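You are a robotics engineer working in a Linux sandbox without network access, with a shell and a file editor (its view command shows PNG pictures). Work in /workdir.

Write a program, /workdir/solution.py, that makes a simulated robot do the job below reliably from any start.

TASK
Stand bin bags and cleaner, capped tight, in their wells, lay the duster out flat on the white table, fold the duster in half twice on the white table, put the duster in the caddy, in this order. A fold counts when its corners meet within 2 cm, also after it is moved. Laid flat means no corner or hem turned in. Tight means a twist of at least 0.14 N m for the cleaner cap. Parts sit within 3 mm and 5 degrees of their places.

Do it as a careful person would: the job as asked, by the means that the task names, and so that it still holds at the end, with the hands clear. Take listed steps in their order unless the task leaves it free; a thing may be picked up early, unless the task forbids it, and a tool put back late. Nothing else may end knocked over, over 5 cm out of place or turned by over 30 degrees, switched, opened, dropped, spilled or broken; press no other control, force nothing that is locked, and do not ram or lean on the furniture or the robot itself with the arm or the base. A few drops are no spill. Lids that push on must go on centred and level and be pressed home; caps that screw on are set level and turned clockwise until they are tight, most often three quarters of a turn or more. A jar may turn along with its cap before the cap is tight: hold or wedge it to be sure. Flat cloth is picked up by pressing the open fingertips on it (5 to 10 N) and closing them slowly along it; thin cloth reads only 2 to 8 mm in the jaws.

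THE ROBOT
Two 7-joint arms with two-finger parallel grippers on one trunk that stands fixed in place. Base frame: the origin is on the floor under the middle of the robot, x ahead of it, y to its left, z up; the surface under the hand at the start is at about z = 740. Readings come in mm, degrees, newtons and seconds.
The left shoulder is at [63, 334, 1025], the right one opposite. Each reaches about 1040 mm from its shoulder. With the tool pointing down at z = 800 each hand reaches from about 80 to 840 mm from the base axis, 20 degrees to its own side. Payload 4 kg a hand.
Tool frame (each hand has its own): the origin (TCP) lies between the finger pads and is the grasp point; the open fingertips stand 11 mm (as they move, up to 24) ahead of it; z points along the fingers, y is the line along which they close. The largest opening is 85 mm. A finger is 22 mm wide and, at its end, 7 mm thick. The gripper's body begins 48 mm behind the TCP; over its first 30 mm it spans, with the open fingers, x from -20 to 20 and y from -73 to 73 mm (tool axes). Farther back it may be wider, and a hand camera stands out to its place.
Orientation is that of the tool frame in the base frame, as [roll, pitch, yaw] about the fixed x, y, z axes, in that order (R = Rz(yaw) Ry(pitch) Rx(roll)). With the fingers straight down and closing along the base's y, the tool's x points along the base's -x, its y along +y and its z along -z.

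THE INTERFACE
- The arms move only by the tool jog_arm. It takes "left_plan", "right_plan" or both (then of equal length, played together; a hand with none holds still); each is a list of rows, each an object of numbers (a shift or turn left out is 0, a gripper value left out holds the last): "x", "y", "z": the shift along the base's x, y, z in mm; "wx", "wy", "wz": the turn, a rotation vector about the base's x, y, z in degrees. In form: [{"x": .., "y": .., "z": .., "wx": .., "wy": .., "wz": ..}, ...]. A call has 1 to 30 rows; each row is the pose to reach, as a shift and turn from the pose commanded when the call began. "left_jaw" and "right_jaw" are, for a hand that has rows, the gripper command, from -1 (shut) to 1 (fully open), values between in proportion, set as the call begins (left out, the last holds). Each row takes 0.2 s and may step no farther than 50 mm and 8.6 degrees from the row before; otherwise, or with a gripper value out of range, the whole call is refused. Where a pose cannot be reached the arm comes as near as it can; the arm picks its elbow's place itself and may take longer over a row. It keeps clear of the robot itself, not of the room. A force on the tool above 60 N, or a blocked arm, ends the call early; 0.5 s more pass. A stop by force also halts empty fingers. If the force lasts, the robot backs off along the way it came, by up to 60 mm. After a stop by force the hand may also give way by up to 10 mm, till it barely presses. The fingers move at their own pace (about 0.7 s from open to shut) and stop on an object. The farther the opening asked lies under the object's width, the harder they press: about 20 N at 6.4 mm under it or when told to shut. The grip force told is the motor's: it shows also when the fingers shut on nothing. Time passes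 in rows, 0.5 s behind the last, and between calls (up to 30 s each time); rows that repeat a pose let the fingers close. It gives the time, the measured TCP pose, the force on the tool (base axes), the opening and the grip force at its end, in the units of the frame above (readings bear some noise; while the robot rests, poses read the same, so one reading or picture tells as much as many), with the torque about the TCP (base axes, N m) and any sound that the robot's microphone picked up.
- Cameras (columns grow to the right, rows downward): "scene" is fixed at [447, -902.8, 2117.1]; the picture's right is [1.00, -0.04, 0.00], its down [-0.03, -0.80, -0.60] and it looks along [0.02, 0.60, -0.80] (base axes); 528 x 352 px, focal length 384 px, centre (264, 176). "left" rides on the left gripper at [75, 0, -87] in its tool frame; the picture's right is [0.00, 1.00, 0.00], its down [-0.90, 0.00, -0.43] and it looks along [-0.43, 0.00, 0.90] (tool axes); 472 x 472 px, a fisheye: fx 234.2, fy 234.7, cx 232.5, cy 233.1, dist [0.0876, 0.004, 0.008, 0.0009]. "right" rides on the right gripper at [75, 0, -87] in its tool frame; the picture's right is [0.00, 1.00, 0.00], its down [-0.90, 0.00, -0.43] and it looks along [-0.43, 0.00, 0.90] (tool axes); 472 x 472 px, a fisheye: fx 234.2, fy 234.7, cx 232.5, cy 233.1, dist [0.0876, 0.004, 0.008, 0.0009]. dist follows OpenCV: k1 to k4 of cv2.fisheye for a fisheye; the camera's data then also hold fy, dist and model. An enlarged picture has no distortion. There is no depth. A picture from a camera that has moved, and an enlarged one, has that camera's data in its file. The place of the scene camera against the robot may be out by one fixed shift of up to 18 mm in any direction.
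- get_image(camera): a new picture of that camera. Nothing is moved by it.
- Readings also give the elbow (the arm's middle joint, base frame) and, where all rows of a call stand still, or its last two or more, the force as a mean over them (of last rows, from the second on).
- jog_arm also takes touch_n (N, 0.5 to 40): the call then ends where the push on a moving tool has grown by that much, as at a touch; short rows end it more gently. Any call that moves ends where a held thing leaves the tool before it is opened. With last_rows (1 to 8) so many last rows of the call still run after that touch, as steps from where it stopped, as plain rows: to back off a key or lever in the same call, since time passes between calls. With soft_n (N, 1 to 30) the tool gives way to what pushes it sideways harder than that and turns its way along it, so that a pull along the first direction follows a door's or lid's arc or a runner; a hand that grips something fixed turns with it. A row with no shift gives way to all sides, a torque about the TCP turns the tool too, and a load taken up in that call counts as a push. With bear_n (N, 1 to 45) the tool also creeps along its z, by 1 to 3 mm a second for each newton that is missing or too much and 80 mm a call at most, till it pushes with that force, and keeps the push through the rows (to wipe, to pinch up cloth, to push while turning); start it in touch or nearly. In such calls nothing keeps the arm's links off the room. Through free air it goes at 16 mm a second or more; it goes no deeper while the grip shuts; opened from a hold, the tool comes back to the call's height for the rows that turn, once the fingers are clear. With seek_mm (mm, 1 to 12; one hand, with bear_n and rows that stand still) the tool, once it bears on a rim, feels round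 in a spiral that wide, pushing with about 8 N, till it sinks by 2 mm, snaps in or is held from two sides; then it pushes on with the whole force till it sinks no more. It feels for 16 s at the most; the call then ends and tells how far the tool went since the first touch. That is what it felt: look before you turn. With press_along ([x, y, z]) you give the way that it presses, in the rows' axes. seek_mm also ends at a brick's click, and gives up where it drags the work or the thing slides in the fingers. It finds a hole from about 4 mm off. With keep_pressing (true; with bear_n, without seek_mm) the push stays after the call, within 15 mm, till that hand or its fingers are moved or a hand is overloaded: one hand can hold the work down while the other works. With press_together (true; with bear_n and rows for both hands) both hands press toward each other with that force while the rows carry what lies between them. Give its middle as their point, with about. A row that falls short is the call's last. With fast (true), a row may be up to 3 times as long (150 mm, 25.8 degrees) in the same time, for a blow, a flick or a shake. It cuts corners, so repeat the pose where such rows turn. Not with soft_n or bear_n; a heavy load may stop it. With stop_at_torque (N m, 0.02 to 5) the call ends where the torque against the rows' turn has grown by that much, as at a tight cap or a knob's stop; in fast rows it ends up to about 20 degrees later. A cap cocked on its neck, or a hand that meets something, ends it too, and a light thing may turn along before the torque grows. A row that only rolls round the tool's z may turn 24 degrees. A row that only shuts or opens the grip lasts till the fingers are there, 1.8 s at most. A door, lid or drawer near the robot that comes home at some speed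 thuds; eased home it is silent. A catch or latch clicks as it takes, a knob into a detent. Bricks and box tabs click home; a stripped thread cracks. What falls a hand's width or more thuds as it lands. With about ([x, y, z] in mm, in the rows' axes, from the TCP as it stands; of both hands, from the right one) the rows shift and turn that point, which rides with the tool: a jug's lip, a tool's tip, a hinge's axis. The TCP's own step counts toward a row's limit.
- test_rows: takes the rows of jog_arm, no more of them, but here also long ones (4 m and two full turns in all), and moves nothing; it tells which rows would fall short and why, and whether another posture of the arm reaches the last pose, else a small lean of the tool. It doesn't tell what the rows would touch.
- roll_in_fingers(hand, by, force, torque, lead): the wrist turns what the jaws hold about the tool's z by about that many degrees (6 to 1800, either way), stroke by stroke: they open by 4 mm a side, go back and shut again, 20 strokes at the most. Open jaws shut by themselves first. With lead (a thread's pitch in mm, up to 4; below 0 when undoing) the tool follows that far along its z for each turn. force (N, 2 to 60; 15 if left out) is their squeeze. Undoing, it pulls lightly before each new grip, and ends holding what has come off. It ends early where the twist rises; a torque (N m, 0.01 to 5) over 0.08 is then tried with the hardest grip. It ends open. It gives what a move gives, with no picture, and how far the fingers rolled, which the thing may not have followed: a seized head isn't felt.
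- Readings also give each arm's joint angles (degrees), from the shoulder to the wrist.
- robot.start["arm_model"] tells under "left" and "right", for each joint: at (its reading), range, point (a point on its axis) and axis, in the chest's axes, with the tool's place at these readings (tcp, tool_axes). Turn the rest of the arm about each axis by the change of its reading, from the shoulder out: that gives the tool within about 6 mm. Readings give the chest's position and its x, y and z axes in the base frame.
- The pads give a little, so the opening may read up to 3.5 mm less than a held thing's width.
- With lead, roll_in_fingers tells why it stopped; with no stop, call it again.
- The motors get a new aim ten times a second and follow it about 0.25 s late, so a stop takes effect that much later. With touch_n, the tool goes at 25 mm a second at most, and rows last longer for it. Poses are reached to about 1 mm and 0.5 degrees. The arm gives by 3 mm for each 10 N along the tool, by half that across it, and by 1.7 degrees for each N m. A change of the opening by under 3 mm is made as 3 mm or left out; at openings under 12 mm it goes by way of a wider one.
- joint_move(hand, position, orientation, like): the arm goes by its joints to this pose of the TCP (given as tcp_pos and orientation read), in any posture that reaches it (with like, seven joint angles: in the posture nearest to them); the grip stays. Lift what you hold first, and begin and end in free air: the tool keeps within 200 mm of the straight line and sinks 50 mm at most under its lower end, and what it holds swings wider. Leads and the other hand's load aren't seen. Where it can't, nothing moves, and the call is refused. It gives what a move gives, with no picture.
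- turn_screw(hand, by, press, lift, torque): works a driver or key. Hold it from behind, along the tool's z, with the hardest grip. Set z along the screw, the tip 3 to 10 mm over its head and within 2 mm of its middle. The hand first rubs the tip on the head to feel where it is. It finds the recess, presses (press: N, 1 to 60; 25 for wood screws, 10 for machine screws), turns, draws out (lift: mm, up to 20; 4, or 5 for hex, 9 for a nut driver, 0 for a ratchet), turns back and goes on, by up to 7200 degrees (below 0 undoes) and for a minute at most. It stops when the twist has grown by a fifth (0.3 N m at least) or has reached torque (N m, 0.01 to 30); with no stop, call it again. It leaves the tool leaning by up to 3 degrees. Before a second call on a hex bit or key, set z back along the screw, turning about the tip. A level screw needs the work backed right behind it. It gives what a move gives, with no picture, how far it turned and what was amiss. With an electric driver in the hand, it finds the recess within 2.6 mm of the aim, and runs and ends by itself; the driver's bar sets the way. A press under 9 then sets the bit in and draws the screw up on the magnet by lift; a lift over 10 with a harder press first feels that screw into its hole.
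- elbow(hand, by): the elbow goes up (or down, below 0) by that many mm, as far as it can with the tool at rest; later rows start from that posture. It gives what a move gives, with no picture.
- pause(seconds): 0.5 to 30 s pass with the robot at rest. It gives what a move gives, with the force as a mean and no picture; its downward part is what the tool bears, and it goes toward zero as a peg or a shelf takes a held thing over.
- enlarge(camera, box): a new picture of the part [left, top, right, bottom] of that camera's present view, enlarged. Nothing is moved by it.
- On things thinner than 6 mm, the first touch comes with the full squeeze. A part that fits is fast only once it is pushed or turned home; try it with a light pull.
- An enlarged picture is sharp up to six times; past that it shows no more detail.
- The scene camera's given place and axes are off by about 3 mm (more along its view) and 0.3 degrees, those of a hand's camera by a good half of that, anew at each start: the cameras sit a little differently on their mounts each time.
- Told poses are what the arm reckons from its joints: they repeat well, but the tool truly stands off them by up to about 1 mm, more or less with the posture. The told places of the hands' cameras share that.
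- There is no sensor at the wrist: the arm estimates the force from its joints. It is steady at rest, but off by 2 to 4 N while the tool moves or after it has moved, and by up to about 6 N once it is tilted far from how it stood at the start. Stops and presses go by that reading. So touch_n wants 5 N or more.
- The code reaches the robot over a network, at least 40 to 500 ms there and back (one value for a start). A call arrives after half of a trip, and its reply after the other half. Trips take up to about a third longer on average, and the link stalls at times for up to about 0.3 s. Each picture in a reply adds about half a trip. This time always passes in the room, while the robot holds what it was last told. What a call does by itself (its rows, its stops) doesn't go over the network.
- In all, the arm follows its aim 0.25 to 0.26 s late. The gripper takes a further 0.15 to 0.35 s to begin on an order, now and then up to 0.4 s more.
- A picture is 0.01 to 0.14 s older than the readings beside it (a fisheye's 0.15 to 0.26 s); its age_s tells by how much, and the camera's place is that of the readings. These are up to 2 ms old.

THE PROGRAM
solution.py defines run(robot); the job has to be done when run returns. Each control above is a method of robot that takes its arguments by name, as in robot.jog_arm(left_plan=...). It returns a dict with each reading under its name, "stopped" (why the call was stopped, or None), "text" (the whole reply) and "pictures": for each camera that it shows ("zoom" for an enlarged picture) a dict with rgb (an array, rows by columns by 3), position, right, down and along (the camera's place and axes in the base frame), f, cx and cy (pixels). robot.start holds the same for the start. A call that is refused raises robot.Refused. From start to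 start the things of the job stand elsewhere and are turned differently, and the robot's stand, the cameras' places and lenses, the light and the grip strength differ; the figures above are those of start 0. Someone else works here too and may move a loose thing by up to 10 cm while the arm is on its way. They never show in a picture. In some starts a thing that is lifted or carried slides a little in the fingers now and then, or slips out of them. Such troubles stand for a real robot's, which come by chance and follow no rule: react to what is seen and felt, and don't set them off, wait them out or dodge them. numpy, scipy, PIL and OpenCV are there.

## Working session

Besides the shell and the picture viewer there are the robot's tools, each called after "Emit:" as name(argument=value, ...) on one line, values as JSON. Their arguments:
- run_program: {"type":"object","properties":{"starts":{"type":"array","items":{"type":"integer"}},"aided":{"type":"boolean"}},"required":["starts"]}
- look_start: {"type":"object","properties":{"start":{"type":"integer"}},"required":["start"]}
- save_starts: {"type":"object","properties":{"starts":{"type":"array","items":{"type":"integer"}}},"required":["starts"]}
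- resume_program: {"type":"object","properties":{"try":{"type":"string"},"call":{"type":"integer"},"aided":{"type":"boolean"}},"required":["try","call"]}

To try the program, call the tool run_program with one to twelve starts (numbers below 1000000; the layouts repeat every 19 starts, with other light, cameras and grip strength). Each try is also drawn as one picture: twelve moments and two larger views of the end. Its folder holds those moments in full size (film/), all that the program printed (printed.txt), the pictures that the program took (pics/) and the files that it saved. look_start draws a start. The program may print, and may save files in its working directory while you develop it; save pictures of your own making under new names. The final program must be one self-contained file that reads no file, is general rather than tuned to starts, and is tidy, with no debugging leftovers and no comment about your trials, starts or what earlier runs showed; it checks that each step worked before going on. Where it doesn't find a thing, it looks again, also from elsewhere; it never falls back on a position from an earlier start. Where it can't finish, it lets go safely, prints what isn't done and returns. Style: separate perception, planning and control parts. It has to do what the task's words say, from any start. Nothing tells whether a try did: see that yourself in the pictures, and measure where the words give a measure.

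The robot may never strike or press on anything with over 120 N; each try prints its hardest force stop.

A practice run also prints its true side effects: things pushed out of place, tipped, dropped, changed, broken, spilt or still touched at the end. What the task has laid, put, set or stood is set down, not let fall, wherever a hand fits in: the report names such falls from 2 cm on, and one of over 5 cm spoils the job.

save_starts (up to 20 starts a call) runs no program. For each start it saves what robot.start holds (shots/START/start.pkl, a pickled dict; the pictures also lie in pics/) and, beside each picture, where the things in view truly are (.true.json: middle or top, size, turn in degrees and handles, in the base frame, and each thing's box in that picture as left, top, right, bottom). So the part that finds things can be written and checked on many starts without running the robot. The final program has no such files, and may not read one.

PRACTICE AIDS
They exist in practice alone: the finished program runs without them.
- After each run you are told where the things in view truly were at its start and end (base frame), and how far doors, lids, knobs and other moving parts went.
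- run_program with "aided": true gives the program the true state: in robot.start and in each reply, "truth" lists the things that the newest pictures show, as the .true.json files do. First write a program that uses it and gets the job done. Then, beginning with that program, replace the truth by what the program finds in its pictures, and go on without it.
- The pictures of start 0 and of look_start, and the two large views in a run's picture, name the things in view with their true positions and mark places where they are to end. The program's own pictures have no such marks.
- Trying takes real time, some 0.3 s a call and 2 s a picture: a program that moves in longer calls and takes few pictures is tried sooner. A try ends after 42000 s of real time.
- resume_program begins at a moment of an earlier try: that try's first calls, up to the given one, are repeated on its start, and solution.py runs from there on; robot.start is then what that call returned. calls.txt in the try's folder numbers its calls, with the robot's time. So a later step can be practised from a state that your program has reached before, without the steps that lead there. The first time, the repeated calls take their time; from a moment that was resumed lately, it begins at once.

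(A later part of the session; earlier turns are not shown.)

```bash
cd /workdir && cat dev/exp6.py; cat src/g_control.py src/e_planning.py
```

```text
from devrig import *
S=load_src(); globals().update({k:v for k,v in S.__dict__.items() if not k.startswith('__')})
TRIALS=open('/workdir/tmp/trials.py').read()
def camd(c):
    return dict(rgb=np.clip(c.rgb,0,255).astype(np.uint8),position=c.position,right=c.axes[0],down=c.axes[1],along=c.axes[2],f=c.focal[0],fy=c.focal[1],cx=c.centre[0],cy=c.centre[1],dist=c.dist,model='fisheye' if c.dist is not None else 'pin')
def order(C):
    m=C[:,:2].mean(0); a=[wrap(heading(c[:2]-m)) for c in C]
    return [int(np.argmin([abs(wrap(x-t)) for x in a])) for t in (135,-135,-45,45)]  # near-left, near-right, far-right, far-left
def run(robot):
    spy=Spy(robot); S.print=spy.say
    def truth():
        d=spy.thing('duster'); return np.array(d['own_corners']) if d else np.zeros((4,3))
    def spread(C): return round(max(norm(a[:2]-b[:2]) for a in C for b in C))
    init=S.ClothView.__init__
    def spied(self,cameras,centre,half,z,step):
        init(self,cameras,centre,half,z,step); self.args=(cameras,centre,half,z,step)
    S.ClothView.__init__=spied
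    def save(name,v,corners=True):
        c,*r=v.args; spy.keep(name,([camd(x) for x in c],*r))
        im=draw(v,v.corners if corners else (),truth() if spy.thing('duster') else (),gain=1.2); cv2.putText(im,f'{spy.no} c{spy.n} {name}',(4,14),0,0.5,(0,255,255),1); spy.show(name,im)
    def trace(cls,name,show=None):
        f=getattr(cls,name)
        def g(self,*a,**k):
            try: r=f(self,*a,**k)
            except S.Trouble as e:
                spy.say(name,'RAISED',e); raise
            spy.say(name,show(a,r) if show else spy.duster()); return r
        setattr(cls,name,g)
    try:
        exec(TRIALS,{**globals(),**locals()})
    except Exception: spy.say(traceback.format_exc())


# ======================================================================
# Control
# ======================================================================

FULLY_OPEN = 85.0
MOST_ROWS = 30


class Trouble(Exception):
    """A step did not work; the message says what was seen or felt."""


class Lost(Trouble):
    """A thing shows in none of the looks for it."""


class Rig:
    """The robot's two hands and their cameras, moved and aimed in the base frame."""

    def __init__(self, robot):
        self.robot = robot
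        self.reading = dict(robot.start)
        self.lenses = {}
        self.gains = {}
        self.camera_error = {hand: np.zeros(3) for hand in HANDS}

    def call(self, name, **arguments):
        try:
            reply = getattr(self.robot, name)(**arguments)
        except self.robot.Refused as refusal:
            raise Trouble(f"the robot refused {name} ({refusal})") from refusal
        self.reading.update(reply)
        return reply

    # Readings

    def point(self, hand):
        return vec(*self.reading[hand + "_tcp_pos"])

    def axes(self, hand):
        return Rotation.from_euler("xyz", self.reading[hand + "_orientation"], degrees=True).as_matrix()

    def pose(self, hand):
        last_joint = self.reading[hand + "_joint angles"][6] * (-1 if hand == "left" else 1)
        return Pose.from_axes(self.point(hand), self.axes(hand), easy_yaw(hand, self.point(hand)) + last_joint)

    def opening(self, hand):
        return self.reading[hand + "_opening"]

    def force(self, hand):
        return vec(*self.reading[hand + "_wrist_force"])

    def twist(self, hand):
        return self.reading[hand + "_ft_torque"][2]

    # Moves

    @staticmethod
    def _jaws(hands, opening):
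        if opening is None:
            return {}
        return {hand + "_jaw": float(np.clip(2 * opening / FULLY_OPEN - 1, -1, 1)) for hand in hands}

    @staticmethod
    def _row(base, pose):
        values = (*(pose.point - base.point), *turn_between(base.axes, pose.axes))
        return {key: round(float(value), 3) for key, value in zip(("x", "y", "z", "wx", "wy", "wz"), values)}

    def move(self, goals, step=45.0, opening=None, hold=0, **options):
        """Take each hand through its goals, `step` mm a row; tell whether nothing cut the move short."""
        goals = {hand: way if isinstance(way, list) else [way] for hand, way in goals.items()}
        legs = max(len(way) for way in goals.values())
        rows = plan_rows({hand: self.pose(hand) for hand in goals}, goals, np.broadcast_to(step, legs))
        rows = {hand: poses + poses[-1:] * hold for hand, poses in rows.items()}
        for first in range(0, max(map(len, rows.values())) - 1, MOST_ROWS):
            plans = {hand + "_plan": [self._row(poses[first], pose)
                                      for pose in poses[first + 1:first + 1 + MOST_ROWS]]
                     for hand, poses in rows.items()}
            reply = self.call("jog_arm", **plans, **self._jaws(goals, opening), **options)
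            if reply["stopped"] or "out of reach" in reply["text"]:
                return False
        return True

    def insist(self, goals, **options):
        """Move, and go on if cloth that slides off the fingers has ended the call."""
        return self.move(goals, **options) or self.move(goals, **options)

    def aim(self, hand, pose):
        """Go to the pose, and correct what is left of the arm's error."""
        pose = within_reach(hand, pose)
        for _ in range(3):
            self.move({hand: pose})
            if norm(self.point(hand) - pose.point) < 0.4 and norm(turn_between(self.axes(hand), pose.axes)) < 0.25:
                return

    def travel(self, hand, pose, height, **options):
        """Go to the pose by way of at least that height."""
        now = self.pose(hand)
        return self.move({hand: [now.at(max(now.point[2], height)), pose.at(max(pose.point[2], height)), pose]},
                         **options)

    def stay(self, hands, rows, opening=None, **options):
        plans = {hand + "_plan": [{"z": 0.0}] * rows for hand in hands}
        return self.call("jog_arm", **plans, **self._jaws(hands, opening), **options)

    def bear(self, hands, force):
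        """Creep down till each hand presses with about that force and sinks no more."""
        for _ in range(6):
            heights = {hand: self.point(hand)[2] for hand in hands}
            self.stay(hands, 4, bear_n=force, press_along=[0, 0, -1])
            if all(self.force(hand)[2] > force - 3 and self.point(hand)[2] > z - 1.5 for hand, z in heights.items()):
                return

    def roll(self, hand, angle, **options):
        """Turn the hand about the upright, anticlockwise seen from above."""
        steps = math.ceil(abs(angle) / (10 if options else 20))
        rows = [{"wz": angle * (step + 1) / steps} for step in range(steps)]
        return self.call("jog_arm", **{hand + "_plan": rows + rows[-1:]}, **options)

    def unwind(self, hand, pose):
        """Go to the pose: by the joints, with the elbow up and the wrist untwisted, or else straight."""
        side = -1 if hand == "left" else 1
        like = [side * heading(outward(hand, pose.point)), 20, 0, 85, 0, 75,
                side * (pose.yaw - easy_yaw(hand, pose.point))]
        orientation = Rotation.from_matrix(pose.axes).as_euler("xyz", degrees=True)
        try:
            self.call("joint_move", hand=hand, position=pose.point.tolist(), orientation=orientation.tolist(),
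                      like=[float(angle) for angle in like])
        except Trouble:
            self.move({hand: pose})

    # Pictures

    def picture(self, hand):
        data = self.call("get_image", camera=hand)["pictures"][hand]
        to_tool = self.axes(hand).T
        self.lenses[hand] = (data, to_tool @ (data["position"] - self.point(hand)),
                             {key: to_tool @ data[key] for key in ("right", "down", "along")})
        if hand not in self.gains:
            self.gains[hand] = colour_gains(data["rgb"])
        return self._camera(hand, data)

    def _camera(self, hand, data):
        return Camera({**data, "rgb": data["rgb"] * self.gains[hand],
                       "position": data["position"] - self.axes(hand) @ self.camera_error[hand]})

    def correct_camera(self, hand, distance, scale, shift=(0, 0)):
        """Allow for the camera's showing things shifted and `scale` times their size from that far above."""
        self.camera_error[hand] += self.axes(hand).T @ vec(*shift, distance * (1 - 1 / scale))

    def close_up(self, hand, centre, half):
        """An enlarged picture of the level square round `centre`, as far as it is in view."""
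        if hand not in self.lenses:
            self.picture(hand)
        data, mount, axes = self.lenses[hand]
        tool = self.axes(hand)
        lens = Camera({**data, "position": self.point(hand) + tool @ mount,
                       **{key: tool @ axis for key, axis in axes.items()}})
        square = vec((1, 1, 0), (1, -1, 0), (-1, 1, 0), (-1, -1, 0), (1, 0, 0), (-1, 0, 0), (0, 1, 0), (0, -1, 0))
        pixels = lens.project(centre + square * np.append(np.broadcast_to(half, 2), 0))
        size = vec(*lens.rgb.shape[1::-1])
        low = np.clip(pixels.min(0), 20, size - 36)
        high = np.clip(pixels.max(0), low + 16, size - 20)
        return self.enlarged(hand, [int(low[0]), int(low[1]), math.ceil(high[0]), math.ceil(high[1])])

    def enlarged(self, hand, box):
        if hand not in self.lenses:
            self.picture(hand)
        return self._camera(hand, self.call("enlarge", camera=hand, box=box)["pictures"]["zoom"])


# ======================================================================
# Planning
# ======================================================================

SHOULDERS = {"left": vec(60, 330, 1025), "right": vec(60, -330, 1025)}
UPPER_ARM, FOREARM, WRIST_TO_TCP = 421.0, 314.0, 310.0
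CAMERA_ON_TOOL = vec(75, 0, -87)


def other(hand):
    return HANDS[hand == "left"]


def outward(hand, point):
    return unit(np.asarray(point)[:2] - SHOULDERS[hand][:2])


def easy_yaw(hand, point):
    """The yaw at which the last wrist joint is in the middle of its range."""
    return 180 + heading(outward(hand, point))


def yaw_closing_along(hand, point, line, then_turn=0.0):
    """The yaw that shuts the fingers along `line` and leaves the wrist room for a later turn."""
    middle = easy_yaw(hand, point) - then_turn / 2
    return middle + wrap(heading(line) - 90 - middle, 180)


def comfortable(hand, pose):
    """Whether the arm, elbow up, reaches the pose with its elbow and wrist clear of their ends."""
    along = pose.axes[:, 2]
    reach = pose.point - WRIST_TO_TCP * along - SHOULDERS[hand]
    span = norm(reach)
    if not 278 < span < 724:
        return False
    pitch = (math.atan2(reach[2], norm(reach[:2]))
             - math.acos((FOREARM ** 2 + span ** 2 - UPPER_ARM ** 2) / (2 * FOREARM * span)))
    forearm = np.append(unit(reach[:2]) * math.cos(pitch), math.sin(pitch))
    return forearm @ along > math.cos(math.radians(108))


def within_reach(hand, pose):
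    """The pose, leaning as little as it must for the arm to reach it."""
    out = outward(hand, pose.point)
    near = norm(pose.point[:2] - SHOULDERS[hand][:2]) < 300 and pose.point[2] < 900
    for extra in range(80):
        leaning = replace(pose, lean=pose.lean + out * (-extra if near else extra))
        if comfortable(hand, leaning):
            return leaning
    return pose


def strain(hand, pose):
    """How much more than the pose asks the hand has to lean to get there."""
    reached = within_reach(hand, pose)
    return norm(reached.lean - pose.lean) if comfortable(hand, reached) else 90.0


def tips_ahead(opening):
    return float(np.interp(opening, (20, 32, 45, 60, 70, 85), (24, 23.3, 22, 19, 16.5, 11)))


def tips_pose(hand, tips, yaw, lean=(0, 0), opening=0.0):
    """The pose that has the middle of the fingertips at `tips`."""
    pose = Pose(tips, yaw, vec(*lean))
    lean = within_reach(hand, pose.backed(tips_ahead(opening))).lean
    return replace(pose, lean=lean).backed(tips_ahead(opening))


def viewing_pose(hand, target, distance, yaw=180.0):
    """A pose whose camera sees `target` from `distance` above, well clear of the fingers."""
    pose = Pose(np.asarray(target, float), yaw)
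    for _ in range(4):
        point = target - pose.axes @ (CAMERA_ON_TOOL + vec(0, 0, distance))
        pose = within_reach(hand, Pose(point, yaw, pose.lean * 0.5))
    return pose


def overhead_pose(hand, target, distance):
    """A viewing pose with the camera turned to the robot's side of the hand if the target is near the shoulder."""
    near = norm(target[:2] - SHOULDERS[hand][:2]) < 330
    return viewing_pose(hand, target, distance, easy_yaw(hand, target) + 140 if near else 180.0)


def rows_needed(start, end, step):
    return math.ceil(max(norm(end.point - start.point) / step, norm(turn_between(start.axes, end.axes)) / 8,
                         abs(end.yaw - start.yaw) / 8, 0.1) - 1e-6)


def plan_rows(starts, goals, steps):
    """Poses, one list a hand and all equally long, that run through the goals in even steps."""
    rows = {hand: [pose] for hand, pose in starts.items()}

    def parts(ends, step):
        begins = {hand: rows[hand][-1] for hand in ends}
        count = max(rows_needed(begins[hand], end, step) for hand, end in ends.items())
        return [{hand: begins[hand].toward(end, (i + 1) / count) for hand, end in ends.items()} for i in range(count)]

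    def reachable(poses):
        return {hand: within_reach(hand, pose) for hand, pose in poses.items()}

    for index, step in enumerate(steps):
        for part in parts(reachable({hand: way[min(index, len(way) - 1)] for hand, way in goals.items()}), step):
            for row in parts(reachable(part), 49):
                for hand, pose in row.items():
                    rows[hand].append(pose)
    return rows


@dataclass(frozen=True)
class Hold:
    """How a thing is held from above: how far its foot hangs below the TCP, and how wide it is there."""
    thing: Round
    hang: float
    width: float


HOLDS = {hold.thing: hold for hold in (Hold(ROLL, 98, 36), Hold(BOTTLE, 102, 50), Hold(CAP, 26, 34),
                                       Hold(CAPPED, 150, 34))}


def side_hold(top):
    """The left hand's pose round a standing bottle, its camera uppermost and clear of the cap."""
    return Pose(at_height(top + vec(0, 3, 0), TABLE_Z + 40), 90.0, vec(0, -75))


def hand_outline(opening):
    """Points on the outside of the hand, in its tool frame."""
    half = opening / 2
    parts = [((-11, 11), (-half - 14, half + 14), (-24, 0)),
             ((-20, 20), (-half - 32, half + 32), (20, 50)),
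             ((-20, 20), (-70, -35, 35, 70), (60, 90)),
             ((-55, 0, 50, 100), (-17, 17), (85, 120)),
             ((-40, 0, 40, 80), (-48, 0, 48), (145,))]
    return np.array([(x, y, -behind) for xs, ys, behinds in parts for x in xs for y in ys for behind in behinds])


def clearance(pose, opening, standing, caddy):
    """How near the hand comes to the caddy and to the things, given as {thing: middle of its top}."""
    points = pose.point + hand_outline(opening) @ pose.axes.T
    gaps = [np.hypot(caddy.gap(points), np.maximum(points[:, 2] - WELL_RIM_Z, 0))]
    for thing, top in standing.items():
        aside = np.linalg.norm(points[:, :2] - top[:2], axis=1) - thing.radius
        gaps.append(np.hypot(np.maximum(aside, 0), np.maximum(points[:, 2] - top[2] - 4, 0)))
    return float(np.min(gaps))


def clearest_grasp(hand, point, opening, standing, caddy):
    """The upright pose at the point that keeps the hand clear with the least turn of the wrist."""
    poses = [Pose(point, 180.0 + turn) for turn in range(-135, 136, 15)]
    return max(poses, key=lambda pose: min(clearance(pose, opening, standing, caddy), 25)
               - abs(pose.yaw - easy_yaw(hand, point)) / 40)


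def low_way(start, end, load, standing, caddy):
    """Poses from one pose straight to another that take the hand and its load just over what is on the way."""
    foot = [np.append(direction(angle) * load.thing.radius * share, load.hang)
            for angle in range(0, 360, 30) for share in (0.5, 1)]
    outline = np.vstack([hand_outline(load.width), foot])
    poses = [start.toward(end, share).at(0) for share in np.linspace(0, 1, 4 * rows_needed(start, end, 30) + 1)]
    parts = np.array([pose.point + outline @ pose.axes.T for pose in poses])
    under = np.where(caddy.gap(parts) < 15, WELL_RIM_Z, TABLE_Z)
    for thing, top in standing.items():
        near = np.linalg.norm(parts[..., :2] - top[:2], axis=-1) < thing.radius + 25
        under[near] = np.maximum(under[near], top[2] + 15)
    needed = ndimage.maximum_filter1d((under - parts[..., 2]).max(1) + 20, 9)[::4]
    heights = np.concatenate([start.point[2:], needed, end.point[2:]])
    heights = np.minimum(np.maximum.accumulate(heights), np.maximum.accumulate(heights[::-1])[::-1])
    return [pose.at(height) for pose, height in zip(poses[::4], heights[1:])] + [end]


def fallen_grip(thing, middle, axis, caddy):
    """How far along and aside of a lying thing's middle the fingers have most room between the caddy's walls."""
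    def worth(grip):
        along, aside = grip
        swept = [middle[:2] + axis[:2] * (along + edge) + left_of(axis) * offset
                 for edge, side in product((-11, 11), (1, -1))
                 for offset in np.linspace(side * thing.radius, side * (thing.radius + 19) + aside, 12)]
        return np.minimum(caddy.room(swept), 3).mean() - abs(along) / 400 - abs(aside) / 120

    return max(product(np.linspace(-0.3, 0.3, 5) * thing.height, (-10, -5, 0, 5, 10)), key=worth)


def tipping_site(table, caddy, standing):
    """The place on the table where the right hand has most room to lean to both sides over a fallen thing."""
    def room(spot):
        poses = [Pose(at_height(spot + vec(0, aside), TABLE_Z + 27), yaw, vec(0, lean)).backed(back)
                 for aside, yaw, lean, back in product((-30, 30), (90, 270), range(-45, 46, 15), (12, 40, 70))]
        return min(min(clearance(pose, 70, standing, caddy), 20) - strain("right", pose) / 4 for pose in poses)

    spots = [vec(x, caddy.middle[1] + y) for y in range(300, -121, -60)
             for x in (max(table.low[0] + 110, 420), table.low[0] + 80)]
    return max((spot for spot in spots if caddy.gap(spot) > 70), key=room)


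def free_spot(wanted, table, caddy, standing):
    """The place on the table nearest to `wanted` that leaves the hand and its camera room."""
    spots = wanted + np.mgrid[-200:201:10, -200:201:10].reshape(2, -1).T
    free = table.holds(spots, 60) & (caddy.gap(spots) > 70)
    for top in standing.values():
        free &= np.linalg.norm(spots - top[:2], axis=1) > 140
    return spots[np.argmin(np.linalg.norm(spots - wanted, axis=1) + 1e4 * ~free)]
```

```bash
cd /workdir && ls runs/*/v*_{sec,strip,pack,tray,tamped,end}.png; grep -n "inspect" runs/092_start1208/log.txt | cut -c1-220 | head -8
```

```text
runs/059_start1/v029_end.png
runs/060_start1/v030_end.png
runs/061_start1/v025_end.png
runs/063_start1/v030_end.png
runs/065_start1/v020_end.png
runs/066_start0/v837_strip.png
runs/066_start0/v861_pack.png
runs/066_start0/v899_tray.png
runs/066_start10/v459_strip.png
runs/066_start10/v483_pack.png
runs/066_start12/v332_strip.png
runs/066_start12/v357_pack.png
runs/066_start12/v399_tray.png
runs/066_start16/v477_strip.png
runs/066_start16/v501_pack.png
runs/066_start16/v541_tray.png
runs/066_start3/v340_strip.png
runs/066_start3/v364_pack.png
runs/066_start4/v316_strip.png
runs/066_start4/v340_pack.png
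runs/066_start4/v379_tray.png
runs/066_start5/v339_strip.png
runs/066_start5/v363_pack.png
runs/066_start5/v403_tray.png
runs/066_start9/v372_strip.png
runs/066_start9/v396_pack.png
runs/066_start9/v437_tray.png
runs/068_start1/v006_sec.png
runs/079_start1/v006_sec.png
runs/080_start1/v006_sec.png
runs/085_start54/v015_tamped.png
runs/085_start54/v021_tamped.png
295:[329 t=608 r=819] inspect FL [566. 214.] FR [566. -88.] skew 0.0 size [158. 306.] area 0.524 || left (6,-8,z11) right (3,-6,z17) c4 [557. 216.] c1 [558. -81.]
310:[344 t=640 r=861] inspect FL [563. 615.] FR [571. 311.] skew 1.4 size [158. 308.] area 0.531 || left (5,-10,z9) right (4,-6,z17) c4 [557. 619.] c1 [565. 320.]
325:[357 t=675 r=908] inspect FL [569. 461.] FR [570. 312.] skew 1.9 size [155. 153.] area 0.263 || (0,0,z3) (3,-9,z8) (2,-11,z13) (0,-9,z20) spread 11 top 35 c1 [565. 321.]
337:[368 t=699 r=962] inspect FL [538. 523.] FR [559. 377.] skew 7.9 size [150. 152.] area 0.257 || (0,0,z3) (-2,11,z7) (-5,10,z13) (-1,9,z19) spread 11 top 30 c1 [397. 495.]
351:[384 t=720 r=1005] inspect FL [472. 512.] FR [471. 362.] skew 0.0 size [150. 153.] area 0.259 || (0,0,z-3) (-2,11,z2) (-5,11,z9) (-3,9,z16) spread 12 top 29 c1 [329. 502.]
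369:[400 t=760 r=1114] inspect FL [ 691. -212.] FR [ 701. -360.] skew -0.7 size [152. 155.] area 0.249 || (0,0,z7) (-2,14,z12) (-7,9,z16) (-7,3,z23) spread 14 top 42 c1 [ 564. -216.]
872:[904 t=1692 r=2964] inspect FL [565. 217.] FR [568. -87.] skew 0.3 size [157. 306.] area 0.530 || left (4,-9,z17) right (2,-8,z8) c4 [558. 217.] c1 [561. -79.]
887:[919 t=1723 r=3007] inspect FL [561. 615.] FR [572. 313.] skew 2.7 size [159. 306.] area 0.531 || left (5,-10,z16) right (2,-9,z8) c4 [556. 618.] c1 [566. 321.]
```

```bash
cd /workdir && python3 - <<'E'
import cv2,numpy as np
fs=['066_start4/v316_strip','066_start4/v340_pack','066_start5/v339_strip','066_start5/v363_pack','079_start1/v006_sec','080_start1/v006_sec']
ims=[cv2.imread(f'runs/{f}.png') for f in fs]
print([i.shape for i in ims])
ims=[cv2.resize(i,(700,int(700*i.shape[0]/i.shape[1]))) for i in ims]
H=max(i.shape[0] for i in ims)
rows=[]
for a,b in zip(ims[::2],ims[1::2]):
    h=max(a.shape[0],b.shape[0]); rows.append(np.hstack([np.pad(i,((0,h-i.shape[0]),(0,0),(0,0))) for i in (a,b)]))
cv2.imwrite('tmp/m.png',np.vstack(rows))
E
```

```text
[(330, 660, 3), (330, 660, 3), (330, 660, 3), (330, 660, 3), (340, 760, 3), (340, 760, 3)]
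```

View /workdir/tmp/m.png

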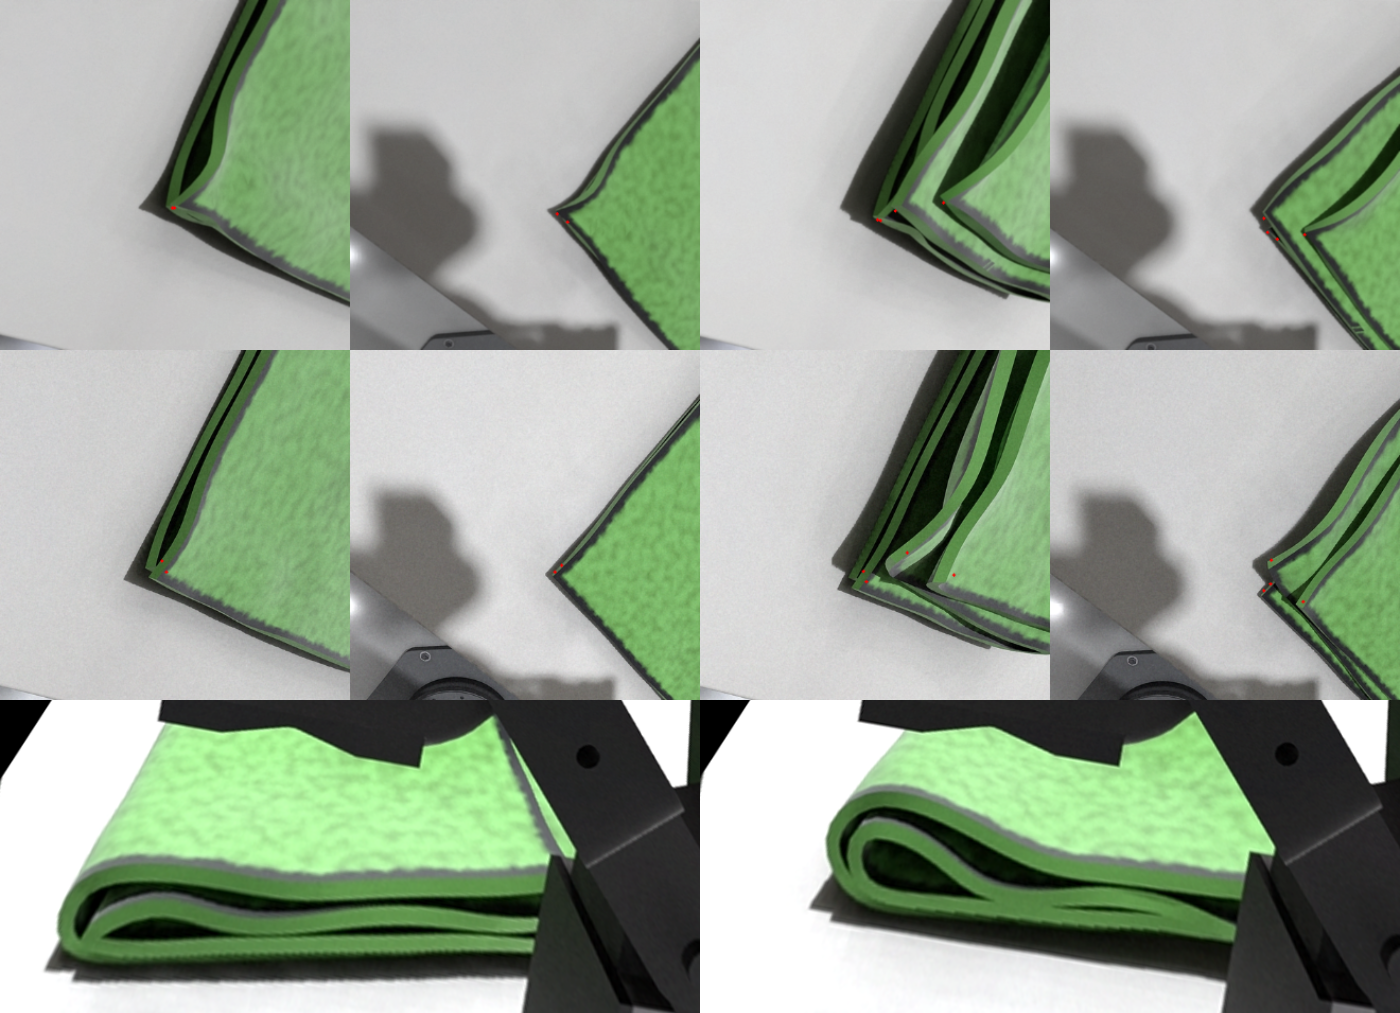

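```bash
cd /workdir && cat > dev/par.py <<'E'
import sys,glob,re,json,numpy as np,math
def order(C):
    m=C[:,:2].mean(0); a=[math.degrees(math.atan2(*(c[:2]-m)[::-1])) for c in C]
    return [int(np.argmin([abs((x-t+180)%360-180) for x in a])) for t in (135,-135,-45,45)]
rows=[]
for d in sorted(glob.glob('/workdir/runs/*/log.txt')):
    b=int(d.split('/')[3][:3])
    if b<int(sys.argv[1]): continue
    rec=None
    for l in open(d):
        m=re.search(r'# (\[\[.*?\]\]).*top=(\d+)',l)
        if m: C=np.array(json.loads(m.group(1)),float); top=float(m.group(2))
        if 'FLAT' in l:
            o=order(C); ids=[o[1],o[2],o[3],o[0]]; rec=dict(run=d.split('/')[3],ids=ids,flat=l.split('FLAT')[1].strip(),fz=C[ids][:,2]-740); rows.append(rec)
        if rec and '] smooth pred' in l: rec['smooth']=l.split('smooth')[1].strip(); rec['sz']=C[ids][:,2]-740
        if rec and '] inspect' in l and 'two' not in rec: rec['two']=C[ids]; rec['top']=top-740
for r in sorted(rows,key=lambda r:(r['ids'][3]%2,r['ids'])):
    if 'two' in r and 'smooth' in r:
        T=r['two']; print(r['run'][-7:],r['ids'],re.sub(r'pred.*diag|sides.*\]','',r['flat']),'|',re.sub('pred|sides','',r['smooth']),r['sz'].astype(int),'|',(T[:,2]-740).astype(int),int(r['top']),(T[1]-T[0])[:2].astype(int),(T[2]-T[3])[:2].astype(int))
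E
python3 dev/par.py 88
```

```text
start62 [1, 0, 3, 2]  409 409  top 16 |  a 13 b 18 diag 400 422  [290, 294, 294, 285] top 12 [ 3  9  3 12] | [ 8 16  9  3] 19 [ 4 -5] [ 0 -7]
start63 [1, 0, 3, 2]  414 417  top 16 |  a 9 b 20 diag 402 423  [287, 295, 297, 288] top 13 [ 3 11  5 13] | [ 3 15 12  3] 20 [ 4 -9] [ 4 -4]
art1202 [1, 0, 3, 2]  414 418  top 11 |  a 17 b 24 diag 397 426  [289, 295, 295, 285] top 12 [3 3 3 6] | [3 7 9 3] 22 [ 9 -3] [ 1 -4]
art1406 [1, 0, 3, 2]  414 414  top 13 |  a 15 b 19 diag 400 424  [289, 294, 293, 288] top 11 [ 3  7  3 10] | [ 8 15 11  3] 20 [ 4 -8] [  5 -10]
start58 [1, 2, 3, 0]  412 417  top 12 |  a 17 b 20 diag 400 427  [292, 293, 295, 288] top 12 [10  3  4  7] | [ 3  6 14  6] 15 [-4 -8] [ 0 -9]
start61 [1, 2, 3, 0]  413 421  top 11 |  a 15 b 20 diag 402 427  [291, 297, 295, 290] top 9 [4 3 3 4] | [3 6 6 6] 15 [ 1 -9] [  6 -11]
art1119 [1, 2, 3, 0]  406 419  top 12 |  a 19 b 24 diag 397 428  [290, 295, 294, 289] top 11 [7 3 3 5] | [3 3 9 8] 28 [  1 -14] [  8 -12]
art1121 [1, 2, 3, 0]  412 418  top 12 |  a 18 b 23 diag 398 427  [291, 293, 296, 287] top 12 [3 5 3 5] | [ 6 10  6  8] 17 [  2 -12] [  6 -11]
art1124 [1, 2, 3, 0]  415 419  top 11 |  a 18 b 25 diag 398 429  [290, 294, 296, 289] top 12 [9 3 3 4] | [ 3  5 11  8] 14 [ -1 -12] [  3 -10]
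art1127 [1, 2, 3, 0]  414 417  top 11 |  a 21 b 23 diag 397 429  [291, 295, 293, 289] top 10 [4 3 6 6] | [ 3  5 17  9] 19 [ -1 -10] [  3 -12]
art1201 [1, 2, 3, 0]  411 416  top 14 |  a 18 b 20 diag 401 427  [291, 297, 294, 289] top 10 [3 3 9 8] | [ 3  7 20  3] 20 [ 3 -8] [ 2 -9]
art1206 [1, 2, 3, 0]  412 421  top 11 |  a 20 b 21 diag 397 426  [292, 292, 293, 286] top 12 [ 3  3 10  3] | [ 3  3 21 10] 21 [-5 -7] [ -1 -12]
art1207 [1, 2, 3, 0]  409 417  top 13 |  a 16 b 22 diag 400 428  [291, 294, 297, 289] top 12 [3 3 3 7] | [3 5 5 3] 30 [ -1 -12] [  6 -10]
art1209 [1, 2, 3, 0]  412 414  top 13 |  a 20 b 24 diag 395 426  [290, 293, 293, 286] top 13 [5 3 5 5] | [ 3  6 11  9] 17 [ 1 -8] [ 8 -8]
art1211 [1, 2, 3, 0]  414 418  top 11 |  a 18 b 26 diag 396 427  [288, 294, 296, 287] top 13 [13  3  3  5] | [ 3  6 10  9] 16 [  0 -12] [  5 -10]
art1400 [1, 2, 3, 0]  411 420  top 14 |  a 18 b 23 diag 397 427  [290, 294, 295, 287] top 13 [5 3 3 4] | [ 3  7 13  9] 17 [  4 -11] [ 4 -9]
art1403 [1, 2, 3, 0]  413 412  top 11 |  a 19 b 24 diag 394 425  [287, 294, 292, 286] top 12 [3 4 8 5] | [ 6  9 21  9] 21 [-3 -9] [  2 -10]
tart205 [1, 2, 3, 0]  414 416  top 12 |  a 22 b 28 diag 395 430  [290, 294, 296, 287] top 13 [5 3 3 4] | [ 3  7 12  7] 17 [ 3 -9] [ 2 -9]
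start49 [3, 0, 1, 2]  407 419  top 14 |  a 13 b 19 diag 402 425  [289, 296, 296, 289] top 12 [4 6 6 3] | [ 4 10 12 10] 17 [ 5 -9] [ 5 -6]
start59 [3, 0, 1, 2]  412 414  top 10 |  a 18 b 20 diag 397 424  [291, 292, 293, 286] top 11 [4 9 4 3] | [ 4 14 10 12] 19 [ 3 -8] [ 6 -7]
start60 [3, 0, 1, 2]  407 413  top 12 |  a 19 b 24 diag 393 423  [287, 291, 292, 284] top 15 [ 3 12  3  3] | [ 6 17 13 14] 18 [ 2 -9] [ 5 -8]
start64 [3, 0, 1, 2]  407 412  top 18 |  a 22 b 29 diag 388 424  [287, 290, 293, 280] top 13 [10  9  3  3] | [ 3 13  8  7] 17 [  2 -12] [  6 -12]
start64 [3, 0, 1, 2]  405 417  top 15 |  a 15 b 22 diag 400 426  [289, 294, 296, 289] top 12 [9 3 3 3] | [3 7 8 7] 17 [  2 -11] [ 6 -8]
start66 [3, 0, 1, 2]  413 414  top 11 |  a 20 b 26 diag 394 426  [287, 294, 293, 286] top 11 [3 4 4 8] | [ 5 11 10  7] 16 [  1 -11] [  4 -10]
start67 [3, 0, 1, 2]  417 410  top 12 |  a 14 b 18 diag 402 425  [289, 294, 293, 292] top 10 [3 8 3 3] | [ 6 13 11  8] 16 [ 1 -9] [ 3 -9]
art1120 [3, 0, 1, 2]  409 417  top 12 |  a 17 b 28 diag 395 427  [287, 294, 297, 286] top 11 [10  4  3  7] | [ 3  9 11  9] 15 [  2 -11] [  3 -10]
art1123 [3, 0, 1, 2]  408 419  top 11 |  a 19 b 23 diag 395 425  [290, 294, 293, 284] top 13 [3 6 8 3] | [ 5 11 14  8] 19 [ 2 -8] [ -7 -10]
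art1124 [3, 0, 1, 2]  413 412  top 12 |  a 19 b 28 diag 394 427  [286, 295, 295, 286] top 12 [3 8 5 3] | [ 4 11 12  8] 19 [-4 -8] [ 2 -6]
art1129 [3, 0, 1, 2]  411 418  top 11 |  a 21 b 28 diag 392 427  [288, 292, 294, 285] top 11 [5 4 3 6] | [3 9 8 7] 17 [ -6 -14] [  6 -13]
art1135 [3, 0, 1, 2]  412 418  top 12 |  a 15 b 22 diag 399 425  [290, 295, 296, 285] top 13 [5 4 3 3] | [ 3  9 11 13] 17 [ 2 -9] [ 7 -6]
art1201 [3, 0, 1, 2]  407 413  top 14 |  a 15 b 20 diag 400 424  [289, 296, 294, 287] top 11 [3 9 9 3] | [ 7 15 15 10] 16 [ 4 -6] [-4 -5]
art1203 [3, 0, 1, 2]  409 418  top 14 |  a 16 b 24 diag 398 427  [289, 295, 297, 286] top 12 [3 5 5 5] | [ 5 10 10 10] 17 [  1 -10] [ 5 -7]
art1204 [3, 0, 1, 2]  404 411  top 16 |  a 19 b 25 diag 392 423  [285, 293, 291, 285] top 15 [ 3 15  5  3] | [ 7 16 13 13] 18 [ 4 -6] [ 5 -6]
art1204 [3, 0, 1, 2]  401 412  top 18 |  a 27 b 25 diag 390 426  [289, 288, 287, 290] top 11 [ 3  8 10  3] | [ 5 12 17 12] 17 [ 6 -5] [-3 -4]
art1205 [3, 0, 1, 2]  402 415  top 14 |  a 19 b 28 diag 392 426  [284, 294, 294, 285] top 12 [10  4  6  5] | [ 3  9 11 10] 16 [  0 -14] [  4 -12]
art1207 [3, 0, 1, 2]  406 415  top 15 |  a 28 b 19 diag 390 424  [292, 282, 284, 294] top 15 [3 5 9 5] | [ 7 13 18  9] 18 [10 -3] [ 1 -4]
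art1208 [3, 0, 1, 2]  414 413  top 17 |  a 18 b 25 diag 395 425  [287, 294, 294, 285] top 14 [ 3 11  5  3] | [ 5 17 11 13] 20 [ 3 -6] [ 6 -8]
art1208 [3, 0, 1, 2]  404 415  top 14 |  a 20 b 22 diag 397 427  [291, 292, 293, 290] top 11 [11  4  9  3] | [ 3  8 17 10] 17 [ 2 -8] [ 4 -9]
art1407 [3, 0, 1, 2]  413 418  top 15 |  a 17 b 26 diag 396 426  [286, 295, 294, 289] top 9 [3 3 9 3] | [ 4  9 16 10] 16 [ 2 -9] [  3 -10]
art1202 [3, 2, 1, 0]  413 415  top 14 |  a 15 b 21 diag 400 425  [290, 294, 295, 287] top 12 [3 7 3 9] | [ 4 12 15  6] 20 [ 2 -7] [ 5 -7]
start58 [0, 1, 2, 3]  415 406  top 12 |  a 17 b 24 diag 395 424  [287, 293, 294, 286] top 10 [ 3 10  3  3] | [ 6 20 11  7] 22 [-7 -7] [-3 -7]
start58 [0, 1, 2, 3]  412 406  top 17 |  a 18 b 24 diag 396 426  [287, 292, 294, 289] top 10 [9 6 3 3] | [ 3 10  7  3] 20 [ 2 -7] [ 6 -7]
start64 [0, 1, 2, 3]  419 417  top 14 |  a 21 b 23 diag 394 425  [289, 289, 291, 289] top 12 [8 3 3 8] | [4 9 9 3] 20 [ 3 -3] [ 1 -5]
art1119 [0, 1, 2, 3]  414 408  top 16 |  a 15 b 24 diag 397 425  [287, 292, 295, 289] top 11 [6 9 3 3] | [ 4 20 10  4] 20 [-5 -6] [-2 -8]
art1120 [0, 1, 2, 3]  412 405  top 13 |  a 19 b 24 diag 391 421  [284, 291, 288, 286] top 13 [ 6 13  3  3] | [ 5 17  9 10] 20 [ 2 -6] [10 -7]
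art1123 [0, 1, 2, 3]  413 412  top 15 |  a 20 b 25 diag 393 425  [288, 292, 293, 285] top 14 [9 9 7 3] | [ 4 13 11  4] 20 [ 1 -8] [ 4 -9]
art1123 [0, 1, 2, 3]  413 407  top 14 |  a 23 b 23 diag 392 424  [287, 289, 287, 290] top 13 [10 13  3  5] | [ 3 15 10  3] 19 [ -2 -12] [ 10 -14]
art1124 [0, 1, 2, 3]  415 404  top 13 |  a 17 b 24 diag 395 424  [286, 292, 293, 287] top 14 [7 8 3 8] | [ 5 12  9  3] 20 [ 0 -6] [-6 -5]
art1124 [0, 1, 2, 3]  409 409  top 14 |  a 19 b 23 diag 392 423  [288, 289, 292, 284] top 11 [11  8  3  4] | [ 3 14  9  3] 19 [-5 -4] [ 1 -9]
art1127 [0, 1, 2, 3]  413 410  top 16 |  a 20 b 26 diag 393 426  [288, 293, 295, 284] top 14 [9 6 3 4] | [4 9 9 4] 20 [ 3 -8] [ 3 -8]
art1127 [0, 1, 2, 3]  414 406  top 20 |  a 19 b 18 diag 398 424  [292, 289, 291, 289] top 12 [4 4 3 7] | [ 5 12  9  4] 19 [ 2 -4] [ 3 -4]
art1130 [0, 1, 2, 3]  409 413  top 15 |  a 18 b 17 diag 400 424  [293, 290, 292, 290] top 11 [ 8 11  3  3] | [ 4 24 11 10] 24 [-3 -4] [ 6 -7]
art1130 [0, 1, 2, 3]  413 405  top 17 |  a 19 b 26 diag 392 424  [287, 285, 294, 289] top 12 [10 12  3  3] | [ 3 18 10  5] 22 [5 0] [-4 -1]
art1137 [0, 1, 2, 3]  414 412  top 12 |  a 17 b 17 diag 395 420  [290, 285, 290, 288] top 12 [3 4 3 3] | [ 7 17  8  5] 20 [-7 -8] [ 7 -9]
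art1201 [0, 1, 2, 3]  409 409  top 16 |  a 22 b 28 diag 391 427  [288, 290, 294, 286] top 14 [13  3  3  5] | [4 3 9 6] 20 [15 -7] [ 4 -4]
art1204 [0, 1, 2, 3]  417 413  top 14 |  a 24 b 20 diag 391 422  [291, 285, 286, 289] top 13 [11  9  3  3] | [ 3 13 13  7] 19 [ 8 -1] [ 3 -1]
art1206 [0, 1, 2, 3]  413 416  top 17 |  a 19 b 24 diag 393 424  [285, 294, 290, 286] top 15 [6 3 3 3] | [ 3  6 10  5] 19 [-4 -9] [ 0 -8]
art1207 [0, 1, 2, 3]  414 405  top 16 |  a 22 b 31 diag 389 426  [285, 291, 294, 284] top 15 [11  3  3  3] | [4 9 9 9] 21 [ 3 -9] [ 6 -7]
art1208 [0, 1, 2, 3]  413 409  top 16 |  a 27 b 20 diag 390 424  [293, 288, 287, 285] top 10 [3 3 3 6] | [ 5 10  9  3] 19 [-2 -6] [ -2 -10]
art1408 [0, 1, 2, 3]  415 400  top 15 |  a 18 b 23 diag 395 424  [286, 292, 291, 290] top 10 [ 4 10  4  3] | [ 5 17 13  9] 19 [-6 -6] [ 3 -7]
art1409 [0, 1, 2, 3]  411 400  top 18 |  a 18 b 23 diag 395 424  [288, 292, 293, 286] top 14 [13  8  3  3] | [ 4 19  9  5] 20 [-7 -5] [-2 -9]
start69 [0, 3, 2, 1]  412 409  top 16 |  a 20 b 21 diag 394 423  [290, 290, 291, 284] top 15 [ 7  7 15  3] | [ 4 15 22 13] 22 [-6 -5] [ 4 -8]
art1209 [0, 3, 2, 1]  414 413  top 15 |  a 20 b 24 diag 394 425  [288, 291, 291, 288] top 15 [15  3 13  3] | [ 3  7 20  3] 20 [ 4 -6] [ 6 -8]
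start69 [2, 1, 0, 3]  413 403  top 13 |  a 17 b 23 diag 395 424  [287, 290, 293, 289] top 9 [9 8 6 8] | [ 3 13 11  3] 17 [ 2 -8] [ 7 -8]
start69 [2, 1, 0, 3]  418 410  top 12 |  a 18 b 22 diag 397 426  [290, 292, 294, 289] top 9 [7 7 3 7] | [ 3 14  9  3] 19 [10  0] [ 2 -2]
art1125 [2, 1, 0, 3]  414 412  top 12 |  a 21 b 27 diag 392 426  [288, 291, 293, 286] top 11 [9 3 7 7] | [ 3 10 15  5] 15 [ 4 -7] [ 3 -7]
art1202 [2, 1, 0, 3]  405 409  top 15 |  a 20 b 27 diag 390 424  [284, 289, 291, 287] top 14 [14  3  5  3] | [ 3 12 11 10] 17 [ 3 -6] [11 -7]
art1404 [2, 1, 0, 3]  411 416  top 18 |  a 22 b 25 diag 392 425  [287, 292, 290, 286] top 17 [ 8  3 17  5] | [ 3  7 22  3] 22 [ 6 -6] [-1 -7]
start57 [2, 3, 0, 1]  410 402  top 17 |  a 18 b 23 diag 393 422  [288, 291, 293, 282] top 13 [ 3  3 10 13] | [ 8 12 19  3] 20 [-5 -6] [-4 -6]
start57 [2, 3, 0, 1]  420 410  top 10 |  a 21 b 24 diag 393 425  [286, 293, 290, 288] top 11 [3 8 5 3] | [ 7 17 11  3] 18 [-5 -2] [-4 -6]
start57 [2, 3, 0, 1]  408 406  top 16 |  a 23 b 27 diag 389 424  [286, 289, 289, 286] top 11 [3 8 7 3] | [ 5 15 13  6] 19 [ 5 -4] [ 2 -6]
start67 [2, 3, 0, 1]  413 409  top 14 |  a 18 b 23 diag 393 422  [287, 289, 292, 285] top 12 [3 3 5 3] | [ 8 13 13  3] 18 [-3 -5] [-2 -2]
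start67 [2, 3, 0, 1]  412 408  top 18 |  a 19 b 21 diag 395 423  [290, 291, 292, 285] top 14 [ 3  3 12  3] | [ 8 14 17  3] 19 [ 5 -4] [-1 -3]
art1119 [2, 3, 0, 1]  417 406  top 13 |  a 25 b 20 diag 392 424  [293, 285, 288, 288] top 11 [3 3 4 9] | [ 7 13  9  3] 18 [  0 -12] [  9 -13]
art1119 [2, 3, 0, 1]  417 407  top 21 |  a 17 b 15 diag 398 421  [290, 291, 289, 288] top 19 [ 3 19  8 10] | [11 26 15  3] 26 [-1  3] [-5 -4]
art1120 [2, 3, 0, 1]  411 412  top 17 |  a 17 b 21 diag 395 422  [289, 292, 292, 283] top 14 [ 3  9 12 13] | [ 9 18 17  3] 19 [-5 -4] [-7 -6]
art1120 [2, 3, 0, 1]  417 413  top 14 |  a 22 b 23 diag 395 426  [291, 293, 292, 286] top 14 [ 3  8 11  4] | [10 20 18  3] 20 [-4 -6] [-2 -9]
art1122 [2, 3, 0, 1]  416 406  top 16 |  a 20 b 26 diag 393 426  [287, 291, 292, 288] top 10 [3 3 5 9] | [ 3  8 10  3] 20 [10 -4] [ 5 -3]
art1123 [2, 3, 0, 1]  418 409  top 12 |  a 22 b 23 diag 395 426  [291, 291, 292, 287] top 11 [ 3  3  3 11] | [ 9 12  9  3] 17 [-5 -5] [-1 -6]
art1127 [2, 3, 0, 1]  410 402  top 14 |  a 26 b 21 diag 391 424  [292, 287, 287, 287] top 12 [ 3  3  7 10] | [ 4 10 11  3] 17 [ 3 -4] [ 3 -7]
art1129 [2, 3, 0, 1]  412 418  top 16 |  a 21 b 22 diag 394 424  [288, 293, 289, 287] top 14 [ 3  8 13  8] | [11 20 17  3] 20 [8 0] [-5  0]
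art1130 [2, 3, 0, 1]  416 410  top 14 |  a 21 b 19 diag 394 423  [291, 286, 289, 289] top 11 [ 3  3  5 10] | [ 8 14 13  3] 19 [-4 -8] [-3 -2]
art1130 [2, 3, 0, 1]  417 415  top 13 |  a 23 b 22 diag 395 427  [292, 287, 291, 293] top 9 [3 3 4 3] | [10 16  9  3] 21 [-1 -8] [-8 -6]
art1135 [2, 3, 0, 1]  412 406  top 17 |  a 24 b 24 diag 390 424  [290, 285, 289, 288] top 13 [ 3  3 11  3] | [ 6 12 18  5] 18 [ 5 -6] [ 1 -5]
art1137 [2, 3, 0, 1]  414 411  top 14 |  a 17 b 20 diag 397 423  [289, 290, 292, 288] top 12 [3 3 7 8] | [ 8 14 14  3] 18 [ 1 -3] [-6 -2]
art1137 [2, 3, 0, 1]  411 404  top 13 |  a 23 b 19 diag 392 422  [290, 286, 286, 291] top 15 [3 3 3 7] | [ 8 15  8  3] 19 [-1 -3] [ 3 -6]
art1137 [2, 3, 0, 1]  413 404  top 16 |  a 22 b 29 diag 389 425  [285, 289, 292, 285] top 14 [3 3 9 3] | [ 8 14 15  9] 19 [ 3 -6] [ 2 -5]
art1203 [2, 3, 0, 1]  414 410  top 12 |  a 21 b 26 diag 391 424  [284, 292, 289, 287] top 12 [ 3  3  6 12] | [ 8  9 13  3] 16 [-8 -7] [  0 -10]
art1203 [2, 3, 0, 1]  415 410  top 10 |  a 21 b 26 diag 392 425  [287, 291, 291, 288] top 9 [3 5 3 6] | [ 8 16  8  3] 18 [  3 -10] [ 8 -8]
art1205 [2, 3, 0, 1]  415 408  top 18 |  a 26 b 21 diag 391 424  [293, 287, 288, 285] top 15 [ 3  3 14 13] | [ 7 13 19  3] 20 [-3 -7] [-3 -8]
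art1205 [2, 3, 0, 1]  414 419  top 14 |  a 22 b 25 diag 394 427  [290, 293, 292, 286] top 12 [ 3  5 11  3] | [ 5 12 16  3] 18 [ 3 -9] [ 4 -9]
art1206 [2, 3, 0, 1]  416 407  top 11 |  a 18 b 25 diag 392 423  [285, 289, 292, 286] top 10 [3 3 3 4] | [ 7 10 12  3] 17 [-6 -6] [-4 -5]
art1210 [2, 3, 0, 1]  414 412  top 16 |  a 16 b 23 diag 397 425  [286, 294, 293, 290] top 11 [3 5 4 3] | [ 9 16  9  3] 18 [ 8 -1] [ 4 -1]
art1210 [2, 3, 0, 1]  416 414  top 11 |  a 19 b 20 diag 396 424  [290, 291, 290, 288] top 8 [3 3 5 4] | [ 6 13 12  3] 19 [ 0 -5] [ 3 -7]
art1210 [2, 3, 0, 1]  420 400  top 20 |  a 17 b 18 diag 392 417  [286, 288, 286, 285] top 21 [ 3  3  5 21] | [ 5 10 12  3] 22 [-3 -4] [-7 -5]
art1211 [2, 3, 0, 1]  411 403  top 17 |  a 18 b 25 diag 390 421  [284, 289, 290, 284] top 14 [ 3  7  7 13] | [ 5 13 16  3] 22 [ 1 -6] [-10  -3]
art1211 [2, 3, 0, 1]  410 408  top 14 |  a 22 b 26 diag 392 426  [289, 291, 292, 286] top 12 [ 3  4 11  3] | [ 6 14 17  4] 18 [  5 -10] [  4 -11]
art1401 [2, 3, 0, 1]  414 404  top 13 |  a 18 b 29 diag 392 425  [285, 291, 295, 284] top 14 [3 3 3 4] | [ 9 12  7  5] 18 [ -6 -13] [ 11 -13]
art1402 [2, 3, 0, 1]  414 408  top 14 |  a 26 b 21 diag 392 426  [292, 287, 287, 292] top 11 [3 3 5 5] | [ 3  7 13  3] 17 [ 4 -5] [ 3 -4]
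art1410 [2, 3, 0, 1]  405 417  top 17 |  a 16 b 23 diag 397 425  [288, 293, 295, 288] top 12 [ 3  3 11  7] | [ 3  7 27  3] 27 [ 6 -4] [17 16]
```

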